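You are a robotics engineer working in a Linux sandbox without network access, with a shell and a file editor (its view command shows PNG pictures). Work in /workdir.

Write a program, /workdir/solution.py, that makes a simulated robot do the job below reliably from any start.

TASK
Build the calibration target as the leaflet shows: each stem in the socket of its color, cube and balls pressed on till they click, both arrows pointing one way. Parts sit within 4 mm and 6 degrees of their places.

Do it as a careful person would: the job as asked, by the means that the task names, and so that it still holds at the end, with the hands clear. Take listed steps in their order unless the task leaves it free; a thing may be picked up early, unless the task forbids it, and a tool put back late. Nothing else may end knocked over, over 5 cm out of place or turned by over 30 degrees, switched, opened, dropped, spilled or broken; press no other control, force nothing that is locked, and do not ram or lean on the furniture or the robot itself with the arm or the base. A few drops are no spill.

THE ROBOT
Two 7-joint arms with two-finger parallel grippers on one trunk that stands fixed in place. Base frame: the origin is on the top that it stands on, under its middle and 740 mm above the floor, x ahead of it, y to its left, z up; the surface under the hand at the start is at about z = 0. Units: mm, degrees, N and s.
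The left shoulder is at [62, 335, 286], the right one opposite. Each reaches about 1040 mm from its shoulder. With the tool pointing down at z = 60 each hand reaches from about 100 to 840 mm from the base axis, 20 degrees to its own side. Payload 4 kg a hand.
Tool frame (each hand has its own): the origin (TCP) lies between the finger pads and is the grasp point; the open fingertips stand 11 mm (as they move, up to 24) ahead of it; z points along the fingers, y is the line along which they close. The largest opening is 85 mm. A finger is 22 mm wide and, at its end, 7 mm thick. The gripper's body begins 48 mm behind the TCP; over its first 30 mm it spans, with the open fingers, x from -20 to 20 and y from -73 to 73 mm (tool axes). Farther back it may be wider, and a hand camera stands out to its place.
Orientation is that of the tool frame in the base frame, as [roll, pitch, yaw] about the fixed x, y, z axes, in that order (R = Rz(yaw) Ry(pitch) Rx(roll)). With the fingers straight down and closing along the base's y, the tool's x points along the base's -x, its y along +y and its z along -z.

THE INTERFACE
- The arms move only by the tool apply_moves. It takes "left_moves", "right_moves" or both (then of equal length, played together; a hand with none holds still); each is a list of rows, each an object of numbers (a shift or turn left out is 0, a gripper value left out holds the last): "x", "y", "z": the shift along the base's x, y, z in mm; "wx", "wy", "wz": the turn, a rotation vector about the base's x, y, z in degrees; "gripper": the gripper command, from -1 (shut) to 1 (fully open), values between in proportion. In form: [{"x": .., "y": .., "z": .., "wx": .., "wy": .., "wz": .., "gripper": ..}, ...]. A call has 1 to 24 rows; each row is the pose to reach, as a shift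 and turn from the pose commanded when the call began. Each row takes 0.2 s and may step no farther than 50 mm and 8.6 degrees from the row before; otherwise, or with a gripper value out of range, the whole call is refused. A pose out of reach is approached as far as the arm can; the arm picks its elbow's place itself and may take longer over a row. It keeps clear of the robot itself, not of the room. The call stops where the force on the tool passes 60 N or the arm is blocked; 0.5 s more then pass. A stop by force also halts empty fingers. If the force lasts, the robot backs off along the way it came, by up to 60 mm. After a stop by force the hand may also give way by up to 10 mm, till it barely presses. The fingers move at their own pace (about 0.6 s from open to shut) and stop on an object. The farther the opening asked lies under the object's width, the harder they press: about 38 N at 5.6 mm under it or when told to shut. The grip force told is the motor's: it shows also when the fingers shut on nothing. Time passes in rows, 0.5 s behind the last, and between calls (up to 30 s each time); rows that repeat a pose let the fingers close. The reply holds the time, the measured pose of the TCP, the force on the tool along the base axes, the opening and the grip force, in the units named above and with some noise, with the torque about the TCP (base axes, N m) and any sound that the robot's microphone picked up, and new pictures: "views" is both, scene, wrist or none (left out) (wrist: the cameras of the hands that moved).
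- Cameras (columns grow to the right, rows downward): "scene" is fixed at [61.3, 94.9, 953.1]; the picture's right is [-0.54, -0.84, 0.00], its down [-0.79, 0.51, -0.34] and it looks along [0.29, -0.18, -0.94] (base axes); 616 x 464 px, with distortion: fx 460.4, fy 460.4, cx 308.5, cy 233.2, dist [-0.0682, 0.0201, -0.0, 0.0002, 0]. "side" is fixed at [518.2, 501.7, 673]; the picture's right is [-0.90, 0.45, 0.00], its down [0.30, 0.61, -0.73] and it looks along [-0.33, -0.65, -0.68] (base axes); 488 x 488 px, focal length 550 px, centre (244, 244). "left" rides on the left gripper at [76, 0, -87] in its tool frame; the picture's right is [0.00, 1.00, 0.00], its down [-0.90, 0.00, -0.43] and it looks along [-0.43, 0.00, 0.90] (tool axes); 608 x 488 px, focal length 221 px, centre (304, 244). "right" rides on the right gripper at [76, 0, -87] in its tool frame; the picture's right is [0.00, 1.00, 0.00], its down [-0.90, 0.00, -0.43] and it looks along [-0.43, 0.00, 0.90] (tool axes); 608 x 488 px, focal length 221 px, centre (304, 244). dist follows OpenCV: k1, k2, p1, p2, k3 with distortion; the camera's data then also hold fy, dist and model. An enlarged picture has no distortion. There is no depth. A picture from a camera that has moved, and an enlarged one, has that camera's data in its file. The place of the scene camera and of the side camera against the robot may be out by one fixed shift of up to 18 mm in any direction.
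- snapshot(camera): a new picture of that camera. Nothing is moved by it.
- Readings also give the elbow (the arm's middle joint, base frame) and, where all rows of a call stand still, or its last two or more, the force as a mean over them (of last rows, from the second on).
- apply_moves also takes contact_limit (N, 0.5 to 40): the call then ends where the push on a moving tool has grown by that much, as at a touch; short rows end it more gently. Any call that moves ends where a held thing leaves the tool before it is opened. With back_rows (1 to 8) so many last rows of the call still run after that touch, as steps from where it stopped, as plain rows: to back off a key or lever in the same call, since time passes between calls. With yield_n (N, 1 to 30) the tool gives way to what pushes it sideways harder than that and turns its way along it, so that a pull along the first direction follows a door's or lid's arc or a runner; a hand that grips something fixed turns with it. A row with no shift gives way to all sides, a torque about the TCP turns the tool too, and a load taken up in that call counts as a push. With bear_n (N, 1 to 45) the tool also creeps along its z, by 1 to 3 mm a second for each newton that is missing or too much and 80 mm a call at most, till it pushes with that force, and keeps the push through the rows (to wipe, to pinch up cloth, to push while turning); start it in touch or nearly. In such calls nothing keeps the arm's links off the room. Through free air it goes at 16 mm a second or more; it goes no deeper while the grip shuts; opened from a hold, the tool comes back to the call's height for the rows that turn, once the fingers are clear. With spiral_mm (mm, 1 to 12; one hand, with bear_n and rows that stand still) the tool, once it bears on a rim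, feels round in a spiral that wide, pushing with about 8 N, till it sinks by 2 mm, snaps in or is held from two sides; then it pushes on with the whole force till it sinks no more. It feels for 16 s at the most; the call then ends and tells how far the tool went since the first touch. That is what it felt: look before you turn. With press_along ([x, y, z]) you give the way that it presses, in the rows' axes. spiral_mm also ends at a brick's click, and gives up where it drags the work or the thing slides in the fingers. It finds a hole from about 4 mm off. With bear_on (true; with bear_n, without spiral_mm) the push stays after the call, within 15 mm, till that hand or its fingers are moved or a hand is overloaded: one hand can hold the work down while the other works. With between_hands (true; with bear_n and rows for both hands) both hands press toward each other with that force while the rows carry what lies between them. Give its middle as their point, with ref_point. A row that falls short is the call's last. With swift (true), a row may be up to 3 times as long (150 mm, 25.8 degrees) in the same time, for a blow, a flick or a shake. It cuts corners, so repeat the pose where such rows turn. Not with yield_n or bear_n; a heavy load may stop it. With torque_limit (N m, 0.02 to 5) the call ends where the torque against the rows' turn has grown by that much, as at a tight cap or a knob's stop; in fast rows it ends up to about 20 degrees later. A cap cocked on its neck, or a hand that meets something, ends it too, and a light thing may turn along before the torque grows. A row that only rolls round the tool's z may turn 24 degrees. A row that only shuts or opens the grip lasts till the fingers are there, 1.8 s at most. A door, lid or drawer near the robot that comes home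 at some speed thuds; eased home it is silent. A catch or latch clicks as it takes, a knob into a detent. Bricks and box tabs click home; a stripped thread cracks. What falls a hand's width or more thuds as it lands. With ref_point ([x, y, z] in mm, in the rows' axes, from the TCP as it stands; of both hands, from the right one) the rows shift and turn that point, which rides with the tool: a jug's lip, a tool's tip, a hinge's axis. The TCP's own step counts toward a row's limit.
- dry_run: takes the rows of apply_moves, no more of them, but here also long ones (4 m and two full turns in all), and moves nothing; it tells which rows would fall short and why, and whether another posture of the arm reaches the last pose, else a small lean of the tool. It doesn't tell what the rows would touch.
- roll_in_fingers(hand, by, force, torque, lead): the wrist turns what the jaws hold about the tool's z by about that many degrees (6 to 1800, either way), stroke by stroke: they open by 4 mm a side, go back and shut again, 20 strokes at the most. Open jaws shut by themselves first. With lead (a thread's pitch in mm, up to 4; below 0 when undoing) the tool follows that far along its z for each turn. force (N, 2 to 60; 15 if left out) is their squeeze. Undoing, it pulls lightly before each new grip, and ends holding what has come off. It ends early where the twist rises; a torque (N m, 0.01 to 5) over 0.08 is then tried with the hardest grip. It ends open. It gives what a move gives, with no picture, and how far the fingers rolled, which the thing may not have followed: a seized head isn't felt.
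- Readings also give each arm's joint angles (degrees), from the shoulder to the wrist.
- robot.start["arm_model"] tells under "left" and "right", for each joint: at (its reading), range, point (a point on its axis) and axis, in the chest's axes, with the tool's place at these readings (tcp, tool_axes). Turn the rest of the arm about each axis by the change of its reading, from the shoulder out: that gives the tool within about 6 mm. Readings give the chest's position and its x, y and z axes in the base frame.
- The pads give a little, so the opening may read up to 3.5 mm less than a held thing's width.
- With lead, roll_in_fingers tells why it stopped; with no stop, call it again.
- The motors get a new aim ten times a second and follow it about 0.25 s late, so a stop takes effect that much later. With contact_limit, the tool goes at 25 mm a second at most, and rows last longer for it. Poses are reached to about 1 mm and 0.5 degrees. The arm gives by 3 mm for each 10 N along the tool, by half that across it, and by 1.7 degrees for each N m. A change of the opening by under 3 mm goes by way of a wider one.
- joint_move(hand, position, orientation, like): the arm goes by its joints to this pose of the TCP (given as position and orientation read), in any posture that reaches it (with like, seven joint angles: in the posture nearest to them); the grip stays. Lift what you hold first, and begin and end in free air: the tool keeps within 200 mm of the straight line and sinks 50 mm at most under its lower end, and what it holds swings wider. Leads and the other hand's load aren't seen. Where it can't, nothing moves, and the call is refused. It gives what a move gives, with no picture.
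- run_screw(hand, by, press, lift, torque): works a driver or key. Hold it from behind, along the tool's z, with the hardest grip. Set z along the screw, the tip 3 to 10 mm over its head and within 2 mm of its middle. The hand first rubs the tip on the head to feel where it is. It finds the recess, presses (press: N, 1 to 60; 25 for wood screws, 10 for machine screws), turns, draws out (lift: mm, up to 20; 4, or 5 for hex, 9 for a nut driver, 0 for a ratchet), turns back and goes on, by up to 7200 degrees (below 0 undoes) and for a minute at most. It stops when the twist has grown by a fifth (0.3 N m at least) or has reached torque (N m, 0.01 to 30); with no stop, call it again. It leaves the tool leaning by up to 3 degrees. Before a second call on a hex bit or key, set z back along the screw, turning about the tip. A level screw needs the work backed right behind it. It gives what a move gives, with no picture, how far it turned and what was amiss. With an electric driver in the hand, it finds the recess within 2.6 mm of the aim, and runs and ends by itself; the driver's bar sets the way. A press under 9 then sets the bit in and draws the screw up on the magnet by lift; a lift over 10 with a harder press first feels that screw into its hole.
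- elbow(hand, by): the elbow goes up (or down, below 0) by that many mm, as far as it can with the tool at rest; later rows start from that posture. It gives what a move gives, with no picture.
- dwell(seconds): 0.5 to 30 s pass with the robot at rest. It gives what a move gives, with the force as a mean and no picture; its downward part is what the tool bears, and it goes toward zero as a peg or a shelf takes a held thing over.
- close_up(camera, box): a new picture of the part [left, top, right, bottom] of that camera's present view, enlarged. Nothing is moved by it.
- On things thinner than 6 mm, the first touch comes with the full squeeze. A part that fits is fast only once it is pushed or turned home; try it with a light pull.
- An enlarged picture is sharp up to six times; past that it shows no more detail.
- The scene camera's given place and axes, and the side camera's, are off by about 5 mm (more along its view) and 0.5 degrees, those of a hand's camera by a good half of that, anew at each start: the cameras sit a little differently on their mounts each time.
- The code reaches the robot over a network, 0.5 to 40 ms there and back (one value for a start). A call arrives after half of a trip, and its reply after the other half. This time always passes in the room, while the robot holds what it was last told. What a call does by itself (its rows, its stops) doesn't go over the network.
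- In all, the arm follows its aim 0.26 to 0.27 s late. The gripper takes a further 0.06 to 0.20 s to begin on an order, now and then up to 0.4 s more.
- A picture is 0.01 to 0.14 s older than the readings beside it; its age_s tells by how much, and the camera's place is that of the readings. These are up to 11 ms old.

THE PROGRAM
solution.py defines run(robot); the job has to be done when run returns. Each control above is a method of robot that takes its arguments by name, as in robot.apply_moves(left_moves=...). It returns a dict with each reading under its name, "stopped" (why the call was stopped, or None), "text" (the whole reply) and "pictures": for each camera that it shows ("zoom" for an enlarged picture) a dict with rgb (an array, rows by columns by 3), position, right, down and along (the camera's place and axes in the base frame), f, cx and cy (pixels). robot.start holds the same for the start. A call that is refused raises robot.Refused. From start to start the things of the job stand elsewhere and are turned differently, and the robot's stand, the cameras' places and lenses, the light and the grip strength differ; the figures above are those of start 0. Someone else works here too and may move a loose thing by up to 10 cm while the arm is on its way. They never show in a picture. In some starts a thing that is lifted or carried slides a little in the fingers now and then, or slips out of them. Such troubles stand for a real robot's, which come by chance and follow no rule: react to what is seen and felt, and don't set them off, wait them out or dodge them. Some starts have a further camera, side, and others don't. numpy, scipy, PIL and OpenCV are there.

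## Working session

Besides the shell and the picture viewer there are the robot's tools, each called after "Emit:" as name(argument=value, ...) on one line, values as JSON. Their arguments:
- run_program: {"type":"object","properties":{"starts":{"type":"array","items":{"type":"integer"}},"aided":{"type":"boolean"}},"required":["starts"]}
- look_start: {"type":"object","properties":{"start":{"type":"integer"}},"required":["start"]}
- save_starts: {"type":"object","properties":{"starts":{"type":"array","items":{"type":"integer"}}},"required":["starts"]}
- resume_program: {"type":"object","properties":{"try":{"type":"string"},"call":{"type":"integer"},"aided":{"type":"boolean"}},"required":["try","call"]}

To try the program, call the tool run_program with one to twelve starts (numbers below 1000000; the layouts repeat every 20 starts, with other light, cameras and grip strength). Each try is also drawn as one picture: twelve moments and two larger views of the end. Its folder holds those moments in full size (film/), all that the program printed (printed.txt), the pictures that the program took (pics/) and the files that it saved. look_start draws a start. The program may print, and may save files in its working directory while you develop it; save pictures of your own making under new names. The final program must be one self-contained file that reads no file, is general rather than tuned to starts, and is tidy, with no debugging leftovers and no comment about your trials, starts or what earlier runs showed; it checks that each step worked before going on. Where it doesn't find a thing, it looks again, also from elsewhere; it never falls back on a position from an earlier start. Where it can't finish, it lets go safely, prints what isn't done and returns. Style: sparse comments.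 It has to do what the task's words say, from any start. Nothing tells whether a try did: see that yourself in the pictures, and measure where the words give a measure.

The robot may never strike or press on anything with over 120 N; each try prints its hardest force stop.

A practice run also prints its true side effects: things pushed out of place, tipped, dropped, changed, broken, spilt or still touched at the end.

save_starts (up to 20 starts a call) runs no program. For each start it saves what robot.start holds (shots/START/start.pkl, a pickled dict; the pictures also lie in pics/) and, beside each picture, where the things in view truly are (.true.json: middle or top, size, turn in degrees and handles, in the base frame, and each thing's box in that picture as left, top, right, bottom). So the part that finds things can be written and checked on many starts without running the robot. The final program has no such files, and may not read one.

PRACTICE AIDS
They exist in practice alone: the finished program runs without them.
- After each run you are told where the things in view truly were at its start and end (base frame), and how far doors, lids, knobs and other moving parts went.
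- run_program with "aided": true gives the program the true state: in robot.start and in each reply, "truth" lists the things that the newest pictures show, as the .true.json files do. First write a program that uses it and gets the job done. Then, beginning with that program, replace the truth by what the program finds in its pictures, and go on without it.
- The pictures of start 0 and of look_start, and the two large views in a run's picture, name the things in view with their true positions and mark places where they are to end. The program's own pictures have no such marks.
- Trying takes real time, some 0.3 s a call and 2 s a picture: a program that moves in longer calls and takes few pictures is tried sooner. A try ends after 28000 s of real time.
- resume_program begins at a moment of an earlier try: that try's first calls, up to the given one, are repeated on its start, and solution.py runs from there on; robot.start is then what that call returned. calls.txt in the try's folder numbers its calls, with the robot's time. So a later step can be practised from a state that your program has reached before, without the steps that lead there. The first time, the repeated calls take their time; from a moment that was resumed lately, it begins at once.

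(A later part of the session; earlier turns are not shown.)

```bash
cd /workdir; cat dev/src/00_head.py dev/src/20_arm.py
```

```text
"""Builds the calibration target in the leaflet's order: cube, stems, balls.

Units are mm, degrees and N. A pose is a 4x4 matrix in the robot's base frame.
"""
import math
import re
from collections import Counter
from contextlib import suppress
from functools import lru_cache, partial
from heapq import heappop, heappush
from itertools import cycle, islice, product
from operator import itemgetter

import cv2
import numpy as np
from scipy.spatial.transform import Rotation

# The base: origin on the table under its middle, x along its arrow.
DISC_RADIUS, DISC_TOP = 88.0, 13.0
SOCKET_RADIUS, SOCKET_BORE, SOCKET_TOP = 11.0, 4.2, 32.0
SOCKETS = {"blue": (-48, -50), "green": (-52, 46), "yellow": (34, 60), "red": (40, -56)}
POST_TOP, PEG_TOP = 34.0, 46.0

# The parts: origin in the middle of the lower end, z up, the cube's x along its arrow.
CUBE_SIDE, CUBE_BORE = 40.0, 10.4
STEM_LENGTH = {"blue": 124.0, "green": 104.0, "yellow": 84.0, "red": 64.0}
STEM_RADIUS, FOOT_RADIUS, FOOT_LENGTH, PIN_RADIUS, PIN_LENGTH = 5.92, 4.0, 16.0, 3.0, 8.0
HOLDER_TOP = 22.0
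BALL_RADIUS, BALL_MIDDLE, COLLAR_RADIUS = 12.5, 18.5, 9.0

FLOORS = (0.0, DISC_TOP, HOLDER_TOP)
UPRIGHT = 8.0
X, Y, Z = np.eye(3)


class Trouble(Exception):
    """A step did not work; it may be tried again."""


# ---------------------------------------------------------------- geometry

def pose(position=(0, 0, 0), axes=np.eye(3)):
    result = np.eye(4)
    result[:3, :3], result[:3, 3] = axes, position
    return result


def shift(x=0.0, y=0.0, z=0.0):
    return pose((x, y, z))


def turn(x=0.0, y=0.0, z=0.0):
    return pose(axes=Rotation.from_rotvec([x, y, z], degrees=True).as_matrix())


def nudge(step):
    return shift(*step[:3]) @ turn(*step[3:])


def inverse(frame):
    return pose(-frame[:3, 3] @ frame[:3, :3], frame[:3, :3].T)


def apply(frame, points):
    return np.asarray(points, float) @ frame[:3, :3].T + frame[:3, 3]


def difference(start, end):
    """Shift and rotation vector, along the base axes, that lead from start to end."""
    spin = Rotation.from_matrix(end[:3, :3] @ start[:3, :3].T).as_rotvec(degrees=True)
    return np.r_[end[:3, 3] - start[:3, 3], spin]


def gap(start, end):
    step = difference(start, end)
    return np.linalg.norm(step[:3]), np.linalg.norm(step[3:])


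def unit(vectors):
    return vectors / np.maximum(np.linalg.norm(vectors, axis=-1, keepdims=True), 1e-9)


def wrap(angle):
    return (angle + 180) % 360 - 180


def heading(vector):
    return math.degrees(math.atan2(vector[1], vector[0]))


def slant_of(direction):
    return math.degrees(math.acos(np.clip(direction[2], -1, 1)))


def lean(frame):
    return slant_of(frame[:3, 2])


def slanted(point, yaw, slant):
    """A frame whose z leans by slant toward the direction yaw."""
    return pose(point) @ turn(z=yaw) @ turn(y=slant)


def flat(point, yaw=0.0, z=0.0):
    return shift(point[0], point[1], z) @ turn(z=yaw)


def hand_pose(point, yaw, pitch=0.0):
    """Fingers down, camera on the side that yaw names; pitch leans the wrist to that side."""
    return slanted(point, yaw, pitch) @ turn(x=180)


# ---------------------------------------------------------------- the arms

CAMERA_AXES = Rotation.from_matrix([[0, -0.9028, -0.4301], [1, 0, 0], [0, -0.4301, 0.9028]]).as_matrix()
CAMERA_MOUNT = pose((76.3, 0, -86.7), CAMERA_AXES)
ROW_KEYS, MOST_ROWS = ("x", "y", "z", "wx", "wy", "wz"), 24
FULL_WIDTH, WRIST_LENGTH = 85.0, 309.5
PARK_POSTURE = [-8, 7, 0, 86, 0, 87, 99]
TIPS, FINGERS = 12, 18


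def block(*ranges):
    return list(product(*(np.linspace(low, high, math.ceil((high - low) / 14) + 1) for low, high in ranges)))


# Palm, camera, the two boxes on the wrist and the wrist itself.
HAND_BODY = np.vstack([block((-20, 20), (-60, 60), (-78, -48)), block((63, 97), (-17, 17), (-116, -82)),
                       block((-55, -36), (-18, 18), (-120, -80)), block((40, 75), (-45, 45), (-160, -140)),
                       *(ring(z * Z, 38.0 if z > -150 else 45.0, 0, 18)[:, :3] for z in range(-98, -300, -15))])


@lru_cache
def hand_points(width):
    """Points on a hand with that opening, in the tool frame; the first TIPS lie on its fingertips."""
    inner, tip = width / 2, math.sqrt(57 ** 2 - ((width - 12) / 2) ** 2) - 32.7
    fingers = [(11, inner, tip), (11, inner + 7, tip), (11, inner + 14, 5)]
    knuckles = np.array([fingers[-1], (18, inner + 30, -20), (18, inner / 2 + 48, -45), (20, 70, -68)])
    links = np.vstack([knuckles[1:], (knuckles[1:] + knuckles[:-1]) / 2])
    points = [(a * x, b * y, z) for edges, count in ((fingers, 3), (links, 5))
              for x, y, z in edges for a in np.linspace(1, -1, count) for b in (1, -1)]
    return np.vstack([points, HAND_BODY])


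def twist_between(start, end):
    """The turn about the vertical that brings start nearest to end."""
    _, _, z, w = Rotation.from_matrix(end[:3, :3] @ start[:3, :3].T).as_quat()
    return wrap(2 * math.degrees(math.atan2(z, w)))


def blend(start, end, share, twist):
    rest = difference(start, turn(z=-twist) @ end)[3:]
    axes = (turn(z=share * twist) @ turn(*share * rest) @ start)[:3, :3]
    return pose(start[:3, 3] + share * (end[:3, 3] - start[:3, 3]), axes)


def glide(start, end, speed, twist):
    """Row poses that ease in and out; speed is in mm per row."""
    angle = abs(twist) + gap(start, turn(z=-twist) @ end)[1]
    length = max(gap(start, end)[0] / speed, angle / 8.3)
    steps = [0.5, 0.4, 0.12] if length > 0.3 else [1.0]
    while sum(steps) < length:
        steps.insert(1, 1.0)
    return [blend(start, end, share, twist) for share in np.cumsum(steps) / sum(steps)]


def raised(frame, z):
    return shift(z=max(0.0, z - frame[2, 3])) @ frame


class Arm:
    def __init__(self, robot, name, readings, over_table):
        self.robot, self.name, self.readings = robot, name, readings
        self.side = 1 if name == "left" else -1
        chest = pose(readings["chest position"], np.array(readings["chest axes"]).T)
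        self.shoulder = apply(chest, robot.start["arm_model"][name]["point"][1])
        self.park = over_table(hand_pose((420, 380 * self.side, 380), -90 * self.side))
        self.mount, self.balance = CAMERA_MOUNT, 1.0
        self.aim = self.pose
        self.sounds = []

    @property
    def pose(self):
        axes = Rotation.from_euler("xyz", self.readings[f"{self.name}_orientation"], degrees=True).as_matrix()
        return pose(self.readings[f"{self.name}_position"], axes)

    @property
    def width(self):
        return float(self.readings[f"{self.name}_width"])

    @property
    def force(self):
        return np.array(self.readings[f"{self.name}_wrist_force"], float)

    def to_wrist(self, tool):
        return apply(tool, -WRIST_LENGTH * Z) - self.shoulder

    def wind(self, tool):
        """Roughly the angle of the last joint."""
        return wrap(heading(tool[:3, 0]) - heading(self.to_wrist(tool)))

    def twist(self, start, end):
        """The turn about the vertical that keeps the last joint off its ends."""
        shortest = twist_between(start, end)
        swing = wrap(heading(self.to_wrist(end)) - heading(self.to_wrist(start)))
        if abs(shortest) < 15 and abs(swing) < 15:
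            return shortest
        return shortest + 360 * round((self.wind(end) - self.wind(start) + swing - shortest) / 360)

    def sweep(self, start, end):
        """Close-set poses on the way from start to end."""
        twist = self.twist(start, end)
        distance, angle = gap(start, end)
        shares = np.linspace(0, 1, int(distance / 20 + max(abs(twist), angle) / 15) + 2)
        return [blend(start, end, share, twist) for share in shares]

    def strain(self, tool):
        """A cost that grows as the hand leans and as the arm nears its limits."""
        reach, wind, tilt = np.linalg.norm(self.to_wrist(tool)), abs(self.wind(tool)), 180 - lean(tool)
        if not 248 < reach < 728 or wind > 160 or tilt > 62:
            return math.inf
        return (max(0, 290 - reach, reach - 620) / 4) ** 2 + (max(0, wind - 60) / 6) ** 2 + tilt * (8 + tilt / 5)

    def take(self, reply):
        self.readings.update(reply)
        for line in reply["text"].lower().splitlines():
            if line.startswith("heard"):
                self.sounds += re.findall("snap|click|pop", line)

    @property
    def popped(self):
        return self.sounds[-1:] == ["pop"]

    def rows(self, poses, width=None):
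        grip = {} if width is None else {"gripper": float(np.clip(2 * width / FULL_WIDTH - 1, -1, 1))}
        rows, spin = [], np.zeros(3)
        for frame in poses:
            step = difference(self.aim, frame)
            # A turn past half a round must go on the same way.
            step[3:] = spin = min(step[3:], step[3:] - 360 * unit(step[3:]), key=lambda way: np.linalg.norm(way - spin))
            rows.append(dict(zip(ROW_KEYS, step.tolist()), **grip))
        return {f"{self.name}_moves": rows}

    def play(self, poses, width=None, **options):
        """One call; gives why it was stopped, if it was."""
        self.take(self.robot.apply_moves(**self.rows(poses, width), **options))
        distance, angle = gap(poses[-1], self.pose)
        self.aim = poses[-1] if distance < 1.8 and angle < 1.0 and not self.readings["stopped"] else self.pose
        return self.readings["stopped"]

    def move(self, target, speed=45.0, width=None, **options):
        for _ in range(5):
            poses = glide(self.aim, target, speed, self.twist(self.aim, target))
            poses = poses if len(poses) <= MOST_ROWS else poses[:16]
            if self.play(poses, width, **options):
                raise Trouble(f"the {self.name} arm was stopped: {self.readings['stopped']}")
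            if np.linalg.norm(self.force) > 15:
                self.play([pose(np.clip(0.4 * self.force, -20, 20)) @ self.pose] * 2)
                raise Trouble(f"the {self.name} hand has met something")
            distance, angle = gap(target, self.pose)
            if distance < 2.5 and angle < 1.5:
                return
            if "out of reach" in self.readings["text"] and max(gap(poses[-1], self.pose)) > 4:
                break
        raise Trouble(f"the {self.name} arm falls short")

    def settle(self, target):
        """Takes out what is left of the error across the way down."""
        for _ in range(3):
            error = difference(self.pose, target)[:3]
            if np.hypot(*error[:2]) > 0.5:
                self.play([pose(0.6 * error) @ self.aim] * 2)

    def push(self, depth, force):
        """Slowly down until the push has grown by that force."""
        drops = np.linspace(0, depth, min(MOST_ROWS, int(depth / 1.5) + 1) + 1)[1:]
        return self.play([shift(z=-drop) @ self.aim for drop in drops], contact_limit=force)

    def can_follow(self, waypoints):
        sweeps = [self.sweep(*leg) for leg in zip([self.aim, *waypoints], waypoints)]
        stride = sum(map(len, sweeps)) // (MOST_ROWS - len(sweeps)) + 1
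        poses = [frame for sweep in sweeps for frame in sweep[:0:-stride][::-1]]
        try:
            return "fall short" not in self.robot.dry_run(**self.rows(poses))["text"]
        except self.robot.Refused:
            return False

    def swing_to_park(self):
        """Goes by the joints, which also brings the arm into its usual posture."""
        with suppress(Trouble):
            self.move(raised(self.aim, self.park[2, 3]))
        angles = Rotation.from_matrix(self.park[:3, :3]).as_euler("xyz", degrees=True)
        with suppress(self.robot.Refused):
            self.take(self.robot.joint_move(hand=self.name, position=self.park[:3, 3].tolist(),
                                            orientation=angles.tolist(), like=PARK_POSTURE))
            self.aim = self.pose

    @property
    def parked(self):
        return gap(self.pose, self.park)[0] < 10

    @property
    def wound_up(self):
        return max(np.abs(self.readings[f"{self.name}_joint angles"][:5:2])) > (50 if self.parked else 115)

    def near_park(self, points):
        """Whether any of the points is where this hand waits."""
        offsets = points - self.park[:3, 3]
        return ((np.hypot(*offsets[:, :2].T) < 130) & (offsets[:, 2] > -55)).any()

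    def grip(self, width):
        self.play([self.aim] * 2, width)

    def look(self, point=None, radius=0.0):
        """A picture of the hand's camera, enlarged around the point if one is given."""
        if point is None:
            picture = self.robot.snapshot(camera=self.name)["pictures"][self.name]
        else:
            wide = View(self.robot.start["pictures"][self.name], self.pose @ self.mount)
            half = np.maximum(1.15 * radius * wide.scale(point), wide.size / 12)
            middle = wide.project(point)
            box = np.r_[np.clip(middle - half, 0, wide.size - 40), np.clip(middle + half, 40, wide.size)]
            picture = self.robot.close_up(camera=self.name, box=box.round().astype(int).tolist())["pictures"]["zoom"]
        tool = pose(self.pose[:3, 3], View.given_frame(picture)[:3, :3] @ CAMERA_AXES.T)
        return View(picture, tool @ self.mount, self.balance)
```

```bash
cd /workdir; sed -n 1,420p dev/src/40_job.py
```

```text
# ---------------------------------------------------------------- the job

VANTAGES = [(390, 170, 0), (300, 70, -20), (420, 330, 50), (350, 20, -70), (260, 60, 50), (480, 170, 0)]
FEELERS = [(0, 0), (0, 0), (1.2, 0), (-1.2, 0), (0, 1.2), (0, -1.2)]
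SPARE_PLACES = list(product(range(170, 520, 60), range(-360, 361, 60)))
ELBOW_ROOM, FARTHEST_MOVE = 250.0, 150.0
ATTEMPTS = 30


def spun(frame, spins):
    return [frame @ turn(z=spin) for spin in spins]


def alike(arm, grasp, others):
    """Whether any of the other pairs of arm and grasp is about the same."""
    return any(arm is other and gap(grasp, frame)[0] < 25 and gap(grasp, frame)[1] < 20 for other, frame in others)


def same_spot(grasp, other):
    """Whether the fingertips come down on about the same places."""
    return abs(grasp[:3, 1] @ other[:3, 1]) > 0.98 and np.linalg.norm(apply(grasp, 15 * Z) - apply(other, 15 * Z)) < 7


class Job:
    def __init__(self, robot):
        self.robot = robot
        readings = dict(robot.start)
        self.table = table_depth([Overview(View(readings["pictures"][name])) for name in ("scene", "left", "right")])
        self.arms = [Arm(robot, name, readings, self.over_table) for name in ("left", "right")]
        self.cube, self.stems = Cube(), [Stem(colour) for colour in STEM_LENGTH]
        self.parts = [self.cube, *self.stems, *map(Ball, reversed(self.stems))]
        self.spare_places = [point for point in SPARE_PLACES
                             if all(math.dist(point, arm.shoulder[:2]) > ELBOW_ROOM for arm in self.arms)]
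        self.base = self.scene_frame = None
        self.clutter = self.body = np.zeros((0, 4))
        self.vantages = cycle(VANTAGES)
        self.mistaken = []
        self.once_bare = None
        self.survey_due, self.fallen = True, False

    # Getting about

    def other(self, arm):
        return self.arms[arm is self.arms[0]]

    def over_table(self, tool):
        """Draws a pose toward the trunk until the hand is clear of any wall at the table's edge."""
        for share in np.arange(1, 0.7, -0.02):
            point = share * tool[:2, 3]
            if look_up(self.table, point) > 105:
                break
        return pose((*point, tool[2, 3]), tool[:3, :3])

    def clear_of_walls(self, points):
        return (look_up(self.table, points[points[:, 0] > 150]) > 0).all()

    def base_columns(self):
        """The disc, the peg and the sockets."""
        x, y = self.base[:2, 3]
        sockets = [(*apply(self.base, (*at, 0))[:2], SOCKET_RADIUS, SOCKET_TOP) for at in SOCKETS.values()]
        return np.array([(x, y, DISC_RADIUS, DISC_TOP), (x, y, 10, PEG_TOP), *sockets])

    def things(self, but=None):
        columns = [part.columns() for part in self.parts if part is not but and part.pose is not None and not part.arm]
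        return np.vstack([np.zeros((0, 4)) if self.base is None else self.base_columns(), *columns])

    def obstacles(self):
        return np.vstack([self.clutter, self.things()])

    def loads(self, arm):
        return [part for part in self.parts if part.arm is arm]

    def extent(self, arm):
        """Points on the hand and on what it holds, in the tool frame."""
        loads = [apply(part.held, part.hull()) for part in self.loads(arm)]
        return np.vstack([hand_points(min(arm.width, FULL_WIDTH)), *loads])

    def safe_height(self, arm, points, start, end):
        columns = self.obstacles()
        return max(tool[2, 3] + headroom(apply(tool, points), columns, 25.0) + 22 for tool in arm.sweep(start, end))

    def detours(self, arm, start, end):
        """Places to go by, for turning the hand away from the robot's body."""
        leave, enter = ([shift(x=250 - frame[0, 3]) @ frame] * int(frame[0, 3] < 230) for frame in (start, end))
        hub = [self.over_table(hand_pose((400, 120 * arm.side, 0), -30 * arm.side))]
        yield []
        yield from filter(None, (enter, leave, leave and enter and leave + enter, hub, leave + hub + enter))

    def route(self, arm, target, above=0.0, before=(), points=None):
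        """Waypoints over everything to above the target, from where the arm can go down to it."""
        start = before[-1] if before else arm.aim
        points = self.extent(arm) if points is None else points
        for detour in self.detours(arm, start, target):
            way = [start]
            for stop in detour + [shift(z=above) @ target]:
                height = self.safe_height(arm, points, way[-1], stop)
                way += [raised(way[-1], height)] * int(height > way[-1][2, 3] + 1) + [raised(stop, height)]
            indoors = all(self.clear_of_walls(apply(stop, points)) for stop in detour + [target])
            apart = not any(self.other(arm).near_park(apply(tool, points))
                            for leg in zip(way[1:], way[2:] or way[1:]) for tool in arm.sweep(*leg))
            if indoors and apart and arm.can_follow([*before, *way[1:], target]):
                return way[1:]
        return None

    def follow(self, arm, way, width=None):
        for frame in way:
            if max(gap(arm.aim, frame)) > 1.5:
                arm.move(frame, width=width)

    def travel(self, arm, target):
        self.make_room(arm)
        way = self.route(arm, target)
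        if way is None:
            raise Trouble(f"the {arm.name} arm finds no way")
        self.follow(arm, way + [target])

    def park(self, arm):
        if not arm.parked:
            with suppress(Trouble):
                self.follow(arm, self.route(arm, arm.park) or [])
        if not arm.parked or arm.wound_up:
            arm.swing_to_park()

    def make_room(self, arm=None):
        """Parks every arm but that one."""
        for other in self.arms * 2:
            if other is not arm and not other.parked:
                self.park(other)

    def lower(self, arm, target):
        """Straight down; near anything the arm goes slowly and stops at a touch."""
        room = headroom(apply(target, self.extent(arm)), self.obstacles()) + 6
        if arm.aim[2, 3] > target[2, 3] + room + 10:
            arm.move(shift(z=max(room, 0)) @ target, 30.0)
        else:
            self.follow(arm, [raised(target, arm.aim[2, 3])])
        if room > 0:
            arm.move(target, 5.0, contact_limit=7)

    # Finding things

    def survey(self, wanted=None):
        """Looks over the table, from other places each time."""
        self.make_room()
        overviews = [Overview(View(self.robot.snapshot(camera="scene")["pictures"]["scene"], self.scene_frame))]
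        x, y, yaw = next(self.vantages)
        for arm in self.arms:
            with suppress(Trouble):
                self.travel(arm, self.over_table(hand_pose((x, y * arm.side, 370), yaw * arm.side)))
                overviews.append(Overview(arm.look()))
                arm.balance = overviews[-1].view.balance
        if self.scene_frame is None:
            self.scene_frame = line_up(*overviews)
        self.place_base(overviews)
        built = np.vstack([self.base_columns()[1:]] + [part.columns() for part in self.parts if part.done])
        for overview in overviews:
            overview.discount(self.base, built)
        self.assign(overviews, wanted)
        self.map_clutter(overviews)
        self.survey_due = False

    def place_base(self, overviews):
        """Keeps the base's place unless another fits the pictures better."""
        def support(frame):
            return sum(locate([overview.view], self.base_outline, frame, (5, 5, 5, 0, 0, 3), 4.0)[1]
                       for overview in overviews)

        base = find_base(overviews)
        if base is not None and (self.base is None or support(base) > support(self.base) + 0.2):
            self.set_base(base)
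        if self.base is None:
            raise Trouble("the base is not seen")

    def assign(self, overviews, wanted):
        """Gives each loose part a place; the wanted one is also sought as if it had fallen."""
        loose = [part for part in self.parts if not part.done and not part.arm]
        former, taken = [part.pose for part in loose], []
        for part, place in zip(loose, former):
            found = [(frame, False) for frame in part.find(overviews)]
            if part is wanted:
                unseen = self.lanes() if self.fallen and self.cube.done else []
                found += [(frame, True) for frame in part.find_fallen(overviews) + unseen]
            found = [(frame, doubtful) for frame, doubtful in found if look_up(self.table, part.middle(frame)) > 60
                     and all(gap(frame, other)[0] > 20 for other in taken)]
            part.pose, part.doubtful = min(found, default=(None, False), key=lambda entry: (
                self.unlikeliness(part.middle(entry[0])), place is not None and gap(entry[0], place)[0] > 25))
            taken += [part.pose] if part.pose is not None else []
        if not self.fallen:
            self.once_bare = np.maximum(bare_table(overviews), overviews[0].ground)
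            for frame in taken:
                self.once_bare[np.linalg.norm(GRID - frame[:2, 3], axis=-1) < 22] = 1
            self.once_bare = round_mean(self.once_bare, 0, 10)

    def lanes(self):
        """Places between the sockets, each with its x pointing away from the cube."""
        return [frame @ shift(x=45) for frame in spun(self.base, range(0, 360, 90))]

    def unlikeliness(self, spot):
        """What was there before anything fell is hardly a fallen part."""
        misses = sum(np.hypot(*(spot - other)[:2]) < 25 for other in self.mistaken)
        return misses + 1.5 * (self.fallen and look_up(self.once_bare, spot) < 0.85)

    def map_clutter(self, overviews):
        columns = clutter(overviews, GRID[::6, ::6], 10.0, range(5, TALLEST, 15))
        known = [(part.pose, 42) for part in self.parts if part.pose is not None and not (part.arm or part.doubtful)]
        for frame, radius in known + [(self.base, DISC_RADIUS + 15)]:
            near = np.linalg.norm(columns[:, :2] - frame[:2, 3], axis=1) < radius
            columns[near, 3] = np.minimum(columns[near, 3], HOLDER_TOP if 3 < frame[2, 3] < 10 else 0)
        # The arms keep clear of the robot's own body by themselves.
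        trunk = np.array([(-30, 0)] + [arm.shoulder[:2] for arm in self.arms])
        own = distances(columns, trunk) < 105
        self.body = columns[own & (columns[:, 3] > CUBE_SIDE)] + (0, 0, 8, 0)
        columns[own, 3] = np.minimum(columns[own, 3], CUBE_SIDE)
        self.clutter = columns[columns[:, 3] > 0]

    def give_up_place(self, part, why):
        self.mistaken.append(part.middle(part.pose))
        part.pose = None
        raise Trouble(why)

    def set_base(self, base):
        for part in self.parts:
            if part.done:
                part.pose = base @ inverse(self.base) @ part.pose
        self.base = base

    def base_outline(self, eye):
        return base_outline(eye, [stem.colour for stem in self.stems if not stem.done])

    def calibrate(self, arm):
        """Finds how the hand's camera sits, from three looks at the base."""
        views = []
        bearing = heading(self.base[:3, 3] - arm.shoulder)
        for wind, back, height in ((85, 60, 190), (0, 0, 135), (-85, 30, 150)):
            self.travel(arm, hand_pose(self.base[:3, 3] + height * Z, bearing + wind * arm.side) @ shift(x=-back))
            if not views:
                self.check_base(arm, 5.0)
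            views.append(arm.look(self.base[:3, 3] + 20 * Z, 105))

        def place(values, view):
            return view.frame @ inverse(view.frame @ nudge(values[:6])) @ self.base @ flat(values[6:8], values[8])

        def misses(values):
            return np.ravel([view.project(apply(place(values, view), corners)) - view.project(apply(frame, corners))
                             for view, frame in zip(views, seen)])

        corners = np.c_[list(SOCKETS.values()), [SOCKET_TOP] * 4]
        seen = [search([view], self.base_outline, [self.base], (5, 5, 5, 0, 0, 3), 18, 3)[0] for view in views]
        spread = np.array([5, 5, 5, 0.6, 0.6, 0.6, 10, 10, 5])
        values, support = fit(views, self.base_outline, place, spread, 2.0, solve(misses, 0 * spread, spread, 1e3, 1))
        if support < 0.7:
            raise Trouble("the base is not seen clearly")
        arm.mount = arm.mount @ nudge(values[:6])
        self.set_base(self.base @ flat(values[6:8], values[8]))

    def check_base(self, arm, reach=3.0):
        """Updates the base from where the hand is; gives whether it has stayed in its place."""
        view, spread = arm.look(), (5, 5, 0, 0, 0, 3)
        base, support = locate([view], self.base_outline, self.base, spread, reach)
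        guess = find_base([Overview(view)]) if support < 0.6 else None
        if guess is not None and gap(guess, self.base)[0] < FARTHEST_MOVE:
            base, support = max((base, support), locate([view], self.base_outline, guess, spread, 5.0),
                                key=lambda found: found[1])
        if support > 0.3:
            stayed = max(gap(base, self.base)) < 5
            self.set_base(base)
            return stayed
        self.survey_due = True
        if lean(arm.pose) < 155:  # a leaning hand hides the base
            return True
        raise Trouble("the base is not where it was")

    def inspect(self, arm, part):
        """Finds an upright part again from close by."""
        view, expected = arm.look(), part.pose
        overview = Overview(view)
        overview.discount(self.base, self.base_columns()[1:])
        found = sorted(part.find([overview]), key=lambda frame: gap(frame, expected)[0])
        for guess in sorted(found[:3] + [expected], key=lambda frame: gap(frame, expected)[0] > 25):
            frame, support = part.resting(view, guess)
            if support > 0.45 and gap(frame, expected)[0] < FARTHEST_MOVE:
                frame, support = part.resting(part.close_up(arm, frame), frame)
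            if support > 0.72 and gap(frame, expected)[0] < 25:
                part.pose = frame
                return
            if support > 0.72 and gap(frame, expected)[0] < FARTHEST_MOVE:
                self.give_up_place(part, "it is not where it was")
        part.doubtful = True
        raise Trouble("it is not seen standing where it was expected")

    def viewpoints(self, arm, spot):
        """Hand poses all round the spot; those that look across the cube come last."""
        def hidden(tool):
            sight = spot + 0.25 * (apply(tool, CAMERA_MOUNT[:3, 3]) - spot)
            return max(0.0, 60 - math.dist(sight[:2], self.base[:2, 3])) * self.cube.done

        away = (spot - arm.shoulder) * (1, 1, 0)
        above = spot + unit(away) * max(0, ELBOW_ROOM - np.linalg.norm(away)) + 120 * Z
        above[0] = max(above[0], 150)
        tools = [self.over_table(hand_pose(above, heading(above - arm.shoulder) + wind, 10) @ shift(x=30))
                 for wind in (-115, 0, 115, 60, -60)]
        return [(arm, tool) for tool in sorted(tools, key=hidden)]

    def examine(self, part):
        """Finds how a part lies, from looks all round it."""
        spot, views, overviews = part.middle(part.pose), [], []
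        near, far = sorted(self.arms, key=lambda arm: np.linalg.norm(spot - arm.shoulder))
        for arm, tool in self.viewpoints(near, spot) + self.viewpoints(far, spot):
            with suppress(Trouble):
                self.travel(arm, raised(tool, self.safe_height(arm, hand_points(FULL_WIDTH), tool, tool)))
                if arm.width < FULL_WIDTH - 5:
                    arm.grip(FULL_WIDTH)
                views.append(arm.look(spot, 0.5 * part.height + 35))
                overviews.append(Overview(arm.look()))
            if len(views) == 3:
                break
        frame, support = part.recognise(views, spot, self.base @ part.seat) if views else (None, 0)
        if support < part.least_support:
            self.give_up_place(part, "it is not where it was expected")
        part.pose = frame
        self.map_surroundings(part, overviews)

    def map_surroundings(self, part, overviews):
        """Replaces the rough clutter next to a part by a fine map of where the fingers cannot go."""
        own = part.columns()
        rough = distances(self.clutter, own) < part.radius + 16
        self.clutter = self.clutter[~rough | (self.clutter[:, 3] > own[:, 3].max() + 50)]
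        steps = np.arange(-100, 100, 3.0)
        grid = np.stack(np.meshgrid(steps, steps), -1) + part.middle(part.pose)[:2]
        columns = clutter(overviews, grid, 3.0, (6, 13, 20))
        away = distances(columns, own) - part.radius
        on_table = apply(part.pose, part.hull())[:, 2].min() < 8
        outside = distances(columns, self.base[None, :2, 3]) > DISC_RADIUS + 5
        part.surroundings = columns[(away > 4) & (away < 40) & outside & on_table]

    # Choosing how to hold a part

    def cost(self, arm, tool, part, things, strict):
        """With strict, the hand must be well clear of everything."""
        strain = arm.strain(tool)
        if strain == math.inf:
            return strain
        points = apply(tool, hand_points(part.opening))
        if self.other(arm).near_park(points + 100 * Z):
            return math.inf
        known, vague = intrusion(points, things), intrusion(points, self.clutter)
        clash = max(4 * known[:TIPS].max(), known[TIPS:].max() + 6, 0) + 6 * (known[TIPS:].max() > 0)
        clash += min(np.maximum(intrusion(points[:FINGERS], part.surroundings), 0).sum() / 3, 4)
        if strict and (clash > 0 or vague.max() > 0):
            return math.inf
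        nearest = np.max([known, vague, intrusion(points, self.body)], 0)
        return strain + 400 * clash + 15 * (vague > 0).sum() + crowding(nearest)

    def placings(self, arm, part, held, goal, strict=False):
        """The hand's poses with the part in any of the goal's poses and their costs, the best first."""
        things, tips, costs = self.things(part), hand_points(part.width)[:TIPS], []
        for frame in goal:
            tool = frame @ inverse(held)
            camera_low = max(0.0, -tool[2, 0]) * (frame[2, 3] > DISC_TOP)
            if apply(tool, tips)[:, 2].min() > -1.5:
                costs.append((self.cost(arm, tool, part, things, strict) + abs(arm.twist(arm.aim, tool)) / 5
                              + 400 * camera_low ** 2, tool))
        return sorted((entry for entry in costs if entry[0] < math.inf), key=itemgetter(0))

    def graspings(self, part, frames, loosely, strict):
        """Cost, arm, grasp and frame for taking the part from any of the frames, the best first."""
        things, found = self.things(part), []
        for arm, frame in product(self.arms, frames):
            for grasp in part.grasps(frame, loosely):
                cost = self.cost(arm, grasp, part, things, strict)
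                if cost < math.inf:
                    cost += max(abs(arm.twist(arm.aim, grasp)), gap(arm.aim, grasp)[1]) / 3 + 60 * arm.parked
                    cost += gap(frame, part.pose)[0] + 2000 * alike(arm, grasp, part.failed_grasps)
                    cost += 500 * sum(same_spot(grasp, other) for _, other in part.failed_grasps)
                    found.append((cost, arm, grasp, frame))
        return sorted(found, key=itemgetter(0))

    def options(self, part, frames, goal, strict):
        """Yields arm, grasp, frame and placings for bringing the part to the goal, the cheapest in all first."""
        loosely, known, waiting = lean(goal[0]) > UPRIGHT, {}, []
        for index, (cost, arm, grasp, frame) in enumerate(self.graspings(part, frames, loosely, strict)):
            while waiting and waiting[0][0] <= cost:
                yield heappop(waiting)[2:]
            held = inverse(grasp) @ frame
            key = arm, *np.round(held.ravel() if loosely or len(goal) == 1 else held[:3, 2], 1)
            if key not in known:
                known[key] = self.placings(arm, part, held, goal, strict)
            if known[key]:
                heappush(waiting, (cost + known[key][0][0], index, arm, grasp, frame, known[key]))
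        yield from (option[2:] for option in sorted(waiting))

    def free_poses(self, part, frames):
        """Those of the part's poses that are well clear of everything and of where it is, the nearest first."""
        columns = np.vstack([self.clutter, self.things()])
        free = [frame for frame in frames if headroom(apply(shift(z=4) @ frame, part.spine()), columns, 50.0) < 0]
        return sorted(free, key=lambda frame: gap(frame, part.pose)[0])

    def stopovers(self, part, goal):
        """Free places to lay a part, turned so that it can be brought to the goal from there."""
        frames = [part.lying(point, yaw) for point in self.spare_places for yaw in range(0, 360, 45)]
        frames = self.free_poses(part, frames)
        best = {}
        for frame in [option[2] for option in islice(self.options(part, frames, goal, True), 100)] or frames:
            best.setdefault(round(heading(frame[:3, 2])) % 360, frame)
        return [turned for frame in best.values() for turned in spun(frame, range(0, 360, 90))]

    def seats(self, part):
        return spun(self.base @ part.seat, part.spins)

    def goals(self, part):
        """Where a part may go next, and whether the hand must be well clear for that.

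        A fallen cube or ball is first stood on the table; if need be, a fallen part is laid elsewhere before that.
        """
        goals = [self.seats(part)]
        if lean(part.pose) > UPRIGHT:
            if part.stands:
                places = self.free_poses(part, [flat(point) for point in self.spare_places])
                goals = [spun(frame, Part.spins) for frame in places[:6:2]] + goals
            yield from product(goals, [True])
```

```bash
cd /workdir; sed -n 420,803p dev/src/40_job.py
```

```text
            yield from product(goals, [True])
            yield self.stopovers(part, goals[0]), False
        yield goals[0], False

    def plan(self, part):
        """The arm, the grasp, the way to it and where the part then goes."""
        for goal, strict in self.goals(part):
            blocked = []
            for arm, grasp, _, placings in self.options(part, [part.pose], goal, strict) if goal else []:
                if not alike(arm, grasp, blocked + part.failed_grasps * strict):
                    self.make_room(arm)
                    way, held = self.route(arm, grasp, 65.0), inverse(grasp) @ part.pose
                    loaded = np.vstack([hand_points(part.width), apply(held, part.hull())])
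                    for _, tool in placings[:6:2] if way else []:
                        if self.route(arm, tool, part.stroke + 30, way + [grasp], loaded):
                            return arm, grasp, way, min(goal, key=lambda frame: gap(frame, tool @ held)[1])
                    blocked.append((arm, grasp))
        self.give_up_place(part, "it is out of reach")

    # Taking and fitting a part

    def approach(self, part):
        """Brings an open hand round the part, once a look from above it has confirmed the plan."""
        watched = []
        for _ in range(5):
            arm, grasp, way, goal = self.plan(part)
            confirmed = alike(arm, grasp, watched[-1:])
            try:
                if not confirmed:
                    self.follow(arm, way, part.opening)
                    if abs(arm.width - part.opening) > 4:
                        arm.grip(part.opening)
                if confirmed or part.doubtful or len(watched) > 2 and arm is watched[-1][0]:
                    self.lower(arm, grasp)
                    arm.settle(grasp)
                    return arm, goal
                room = headroom(apply(grasp, self.extent(arm)), self.obstacles(), 25.0)
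                self.follow(arm, [shift(z=max(65.0, room + 22)) @ grasp])
            except Trouble:
                part.failed_grasps.append((arm, grasp))
                raise
            self.inspect(arm, part)
            watched.append((arm, grasp))
        raise Trouble("no grasp suits it")

    def fetch(self, part):
        """Grips the part and lifts it; one that lies awkwardly is only moved to a better place."""
        for arm in self.arms:
            if arm.wound_up:
                self.park(arm)
        arm, goal = self.approach(part)
        aside = gap(goal, self.base @ part.seat)[0] > 5
        arm.grip(0)
        least, most = (-7.5, 9) if lean(goal) > UPRIGHT else (-4, 2.5)
        if not least < arm.width - part.width < most:
            part.failed_grasps.append((arm, arm.pose))
            raise Trouble(f"the fingers closed to {arm.width:.0f} mm")
        if aside:
            part.take(arm, part.pose, goal)
            self.lift(part)
            self.put_down(part)
            part.doubtful = lean(goal) > UPRIGHT
            return
        frame, support = locate([part.close_up(arm, part.pose)], part.shown, part.pose, part.give, 1.5,
                                pose(apply(part.pose, part.hold * Z)))
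        if support < 0.3:
            part.failed_grasps.append((arm, arm.pose))
            raise Trouble("it does not lie right between the fingers")
        part.take(arm, frame, frame)
        if self.on_seat(part):
            return
        self.lift(part)
        self.check_hold(part)
        expected = arm.pose @ part.held
        support = self.measure_held(part, part.close_up(arm, shift(z=-8) @ expected))
        if support < 0.3 or gap(expected, arm.pose @ part.held)[0] > 7:
            self.put_down(part)
            raise Trouble("it slid in the fingers")

    def hemmed_in(self, part):
        """Whether it is a ball between the cube and the stems, where the fingers cannot close round it."""
        spot = apply(inverse(self.base), part.middle(part.pose))
        return isinstance(part, Ball) and np.abs(spot[:2]).max() < 58 and spot[2] < PEG_TOP

    def straddles(self, lane, spot):
        """Arms and hand poses astride the cube, with a finger behind that spot in the lane, the best first."""
        stems = np.vstack([part.columns() for part in self.parts if part.done and part is not self.cube])
        found = []
        for arm, side, offset in product(self.arms, (90, -90), range(-16, 17, 2)):
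            tool = hand_pose(apply(lane, (-45, offset, 39)), heading(lane[:3, 0]) + side)
            clash = max(intrusion(apply(tool, hand_points(FULL_WIDTH)), stems).max() + 4, 0)
            found.append((arm.strain(tool) + 400 * clash + 20 * abs((spot - tool[:3, 3]) @ lane[:3, 1]), arm, tool))
        return [entry[1:] for entry in sorted(found, key=itemgetter(0)) if entry[0] < math.inf]

    def rake(self, part):
        """Opens the fingers astride the cube, so that the back of one pushes the part outward."""
        lane = min(self.lanes(), key=lambda frame: gap(frame, part.pose)[0])
        for arm, tool in self.straddles(lane, part.middle(part.pose)):
            self.make_room(arm)
            if way := self.route(arm, tool, 65.0):
                break
        else:
            raise Trouble("the cube is out of reach")
        self.follow(arm, way)
        arm.grip(CUBE_SIDE + 5)
        on_base = inverse(self.base) @ tool
        self.check_base(arm)
        above = shift(z=34) @ self.base @ on_base
        self.lower(arm, above)
        arm.settle(above)
        arm.push(34, 4)
        for width in np.linspace(CUBE_SIDE + 11, FULL_WIDTH, 6):
            arm.play([arm.aim] * 3, width, bear_n=5)
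        part.pose = pose(35 * lane[:3, 0]) @ part.pose
        arm.move(shift(z=5) @ arm.pose, 5.0)
        arm.move(pose(15 * lane[:3, 0]) @ arm.aim, 5.0, contact_limit=7)

    def under_cube(self, part, frame):
        points = apply(inverse(self.base) @ frame, part.hull())
        return self.cube.done and np.abs(points[:, :2]).max(1).min() < CUBE_SIDE / 2 + 1

    def lift(self, part):
        """A part that reaches under the cube is first drawn out, a stem along its length."""
        arm, frame = part.arm, part.arm.pose @ part.held
        out = arm.pose[:3, 3] - self.base[:3, 3]
        out = unit((frame[:3, 2] * (frame[:3, 2] @ out) if isinstance(part, Stem) else out) * (1, 1, 0))
        draw = next((step for step in range(0, 150, 5) if not self.under_cube(part, pose(step * out) @ frame)), 0)
        try:
            if draw:
                arm.move(pose((draw + 5) * out + 2 * Z) @ arm.aim, 5.0, contact_limit=7)
        except Trouble:
            self.release(part)
            raise
        arm.move(shift(z=25) @ arm.aim, 10.0)

    def on_seat(self, part):
        frame = part.arm.pose @ part.held
        distance, angle = gap(frame, self.base @ part.seat)
        return distance < 5 and (lean(frame) if len(part.spins) > 1 else angle) < 5

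    def bring(self, part):
        """Carries the part over its seat; gives the hand's pose with the part seated."""
        arm = part.arm
        for _ in range(3):
            placings = self.placings(arm, part, part.held, self.seats(part))
            ways = ((self.route(arm, tool, part.stroke + 30), tool) for _, tool in placings)
            way, tool = next((option for option in ways if option[0]), (None, None))
            if way is None:
                self.give_up_hold(part, "its seat is out of reach")
            self.follow(arm, way)
            self.check_hold(part)
            if self.check_base(arm):
                return self.seated_pose(part, self.base @ part.seat, tool)
        raise Trouble("the base does not stay in one place")

    @staticmethod
    def seated_pose(part, seat, near):
        tool = seat @ inverse(part.held)
        spin = twist_between(tool, near) if len(part.spins) > 1 else 0
        return seat @ turn(z=spin) @ inverse(part.held)

    def measure_held(self, part, view, touched=False):
        """A part may have slid down in the fingers; after a touch its height is known instead."""
        tool = part.arm.pose
        guess = tool @ part.held
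        pads = pose(apply(guess, part.hold * Z)) @ turn(z=heading(tool[:3, 1]) - 90)
        spread = (1.0, 0.4, 0.3, 0.3, 0.5, 0.4) if touched else (0.2, 0.4, 0.8, 0.3, 0.5, 0.4)
        slides = np.arange(-6, 6.1, 1.5)[:, None] * X if touched else np.arange(-27, 6.1, 1.5)[:, None] * Z
        guesses = [pads @ pose(slide) @ turn(y=pitch) @ inverse(pads) @ guess
                   for pitch, slide in product(np.arange(-15, 15.1, 1.5), slides)]
        fits = [locate([view], part.outline, frame, spread, 1.5, pads)
                for frame in [guess] + likeliest([view], part.outline, guesses, 0.8, 4)]
        frame, support = max(fits, key=lambda found: found[1] + 0.08 * (found is fits[0]))
        part.held = inverse(tool) @ frame
        return support

    def align(self, part, tool, touched=False):
        """Sees the part and its seat in one picture."""
        arm, seat = part.arm, self.base @ part.seat
        self.lower(arm, shift(z=part.stroke + (10 if touched else 24)) @ tool)
        top = apply(arm.pose @ part.held, part.height * Z)
        view = arm.look((apply(seat, part.stroke * Z) + top) / 2, max(part.seat_view, 0.4 * part.height))
        if self.measure_held(part, view, touched) < 0.3:
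            self.check_hold(part)
            self.give_up_hold(part, "it does not lie right between the fingers")
        if isinstance(part, Ball):
            stem, here = part.stem, arm.aim
            frame, support = locate([view], stem.shown, self.base @ stem.seat, (1, 1, 0, 0.6, 0.6, 0), 2.5)
            if support > 0.25:
                seat = pose(apply(frame, (stem.height - PIN_LENGTH) * Z))
            elif not touched:
                self.confirm(arm, stem)
                self.travel(arm, here)
        else:
            seat = locate([view], self.base_outline, self.base, (1, 1, 0, 0, 0, 0.3))[0] @ part.seat
        return self.seated_pose(part, seat, tool)

    def press(self, part, tool):
        """Gives whether the part went home. It is pushed hard only once it is well inside."""
        arm = part.arm
        arm.sounds.clear()
        for force, depth in ((9, part.stroke + 10), (20, 14), (35, 22)):
            touched = arm.push(depth, force)
            left = arm.pose[2, 3] - tool[2, 3]
            if arm.sounds and not arm.popped or not part.clicks and left < 2.5:
                return True
            if not touched or left > part.stroke - 4.5:
                return False
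        return left < 1.5

    def mount(self, part):
        arm = part.arm
        part.tries += 1
        if part.tries % 4 == 0:
            self.give_up_hold(part, "it cannot be fitted with this hold")
        if self.on_seat(part) and self.press(part, self.seated_pose(part, self.base @ part.seat, arm.pose)):
            return
        tool = self.align(part, self.bring(part))
        self.check_hold(part)
        for feeler in FEELERS:
            above = pose((*apply(turn(z=heading(tool[:3, 1]) - 90), (*feeler, 0))[:2], part.stroke + 3.5)) @ tool
            arm.move(above, 5.0, contact_limit=7)
            arm.settle(above)
            if self.press(part, tool):
                return
            self.check_hold(part)
            short = arm.pose[2, 3] - tool[2, 3] - part.stroke + 0.5
            if short > -4:
                part.held = inverse(tool) @ shift(z=-short) @ tool @ part.held
            tool = self.align(part, shift(z=max(short, 0)) @ tool, True)
        self.give_up_hold(part, "it does not go in")

    def check_hold(self, part):
        arm, seat = part.arm, self.base @ part.seat
        if arm.width < 3:
            part.doubtful = math.hypot(*difference(arm.pose @ part.held, seat)[:2]) < 10
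            part.arm, part.pose, self.fallen = None, seat if part.doubtful else None, True
            raise Trouble("it slipped out of the fingers")
        if arm.width < part.gripped - 1.5:
            part.held, part.gripped = inverse(arm.pose) @ shift(z=-22) @ arm.pose @ part.held, 0
            self.put_down(part)
            raise Trouble("it slid to the fingertips")

    def release(self, part):
        arm = part.arm
        part.pose = arm.pose @ part.held
        arm.grip(part.opening)
        part.arm = None
        arm.move(shift(z=60) @ arm.pose, 20.0)

    def put_down(self, part):
        """Sets a held part down at its home."""
        arm, tool = part.arm, part.home @ inverse(part.held)
        if np.hypot(*difference(arm.pose, tool)[:2]) > 4:
            above = shift(z=part.stroke + 4) @ tool
            self.travel(arm, shift(z=25) @ above)
            self.check_hold(part)
            self.lower(arm, above)
            arm.settle(above)
        arm.push(arm.pose[2, 3] - tool[2, 3] + 25, 5)
        self.release(part)
        part.pose = part.home

    def give_up_hold(self, part, why):
        part.failed_grasps.append((part.arm, part.home @ inverse(part.held)))
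        self.let_go(part)
        raise Trouble(why)

    def seated(self, arm, part):
        """Whether the part is seen on its seat; in doubt the hand looks from other sides."""
        bearing = heading(self.base[:3, 3] - arm.shoulder)
        for wind in (None, 0, 80, -80):
            with suppress(Trouble):
                if wind is not None:
                    top = apply(self.base @ part.seat, part.height * Z)
                    self.travel(arm, hand_pose((*top[:2], 215), bearing + wind) @ shift(x=-30))
                    self.check_base(arm)
                seat = self.base @ part.seat
                frame, support = locate([part.close_up(arm, seat)], part.shown, seat, part.play, 2.5)
                if support > 0.55 and max(gap(seat, frame)) < 3.5:
                    return True
        return False

    def confirm(self, arm, part):
        part.done = not arm.popped and self.seated(arm, part)
        part.pose, part.doubtful = self.base @ part.seat, not part.done
        if not part.done:
            raise Trouble(f"the {part.name} is not seen home on its seat")

    def recover(self, part):
        """Frees the hands after a step has failed."""
        for arm in self.arms:
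            if not arm.parked:
                arm.grip(0 if self.loads(arm) else part.opening)
                with suppress(Trouble):
                    for load in self.loads(arm):
                        self.check_hold(load)
                with suppress(Trouble):
                    arm.move(raised(arm.aim, self.safe_height(arm, self.extent(arm), arm.aim, arm.aim)), 20.0)

    def let_go(self, part):
        """Frees the hand of a part that cannot be fitted now."""
        with suppress(Trouble):
            self.put_down(part)
        if part.arm:
            with suppress(Trouble):
                part.arm.push(part.arm.pose[2, 3], 5)
                self.release(part)

    def empty_hands(self, but=None):
        for part in self.parts:
            if part.arm and part is not but:
                self.let_go(part)

    def fit_part(self, part):
        self.empty_hands(part)
        if part.pose is None or self.survey_due:
            self.survey(part)
        if part.pose is None:
            raise Trouble("it is not seen")
        if not part.arm:
            if part.doubtful:
                self.examine(part)
            part.tries += 1
            if self.hemmed_in(part) and part.tries % 4:
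                self.rake(part)
            else:
                self.fetch(part)
        if part.arm:
            arm = part.arm
            self.mount(part)
            self.release(part)
            self.confirm(arm, part)
            print(f"{part.name}: in place")
            self.mistaken.clear()
            if not self.missing():
                self.review(arm)

    def review(self, arm):
        """Checks that cube and balls, and so the stems, are still in place."""
        for part in self.parts[::-1]:
            if part.clicks:
                self.confirm(arm, part)

    def missing(self):
        return [part for part in self.parts if not part.done]

    def prepare(self):
        for arm in self.arms:
            arm.swing_to_park()
        waiting = list(self.arms)
        for _ in range(ATTEMPTS):
            try:
                self.survey()
                while waiting:
                    self.calibrate(waiting[-1])
                    waiting.pop()
                return True
            except (Trouble, self.robot.Refused) as trouble:
                print(trouble)
        return False

    def build(self):
        attempts = Counter()
        while self.missing() and max(attempts.values(), default=0) < ATTEMPTS:
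            part = self.missing()[0]
            attempts[part] += 1
            try:
                self.fit_part(part)
            except (Trouble, self.robot.Refused) as trouble:
                print(f"{part.name}: {trouble}")
                self.recover(part)

    def run(self):
        if self.prepare():
            self.build()
        self.empty_hands()
        self.make_room()
        names = ", ".join(part.name for part in self.missing())
        print(f"Not done: {names}" if names else "The target is built.")


def run(robot):
    Job(robot).run()
```

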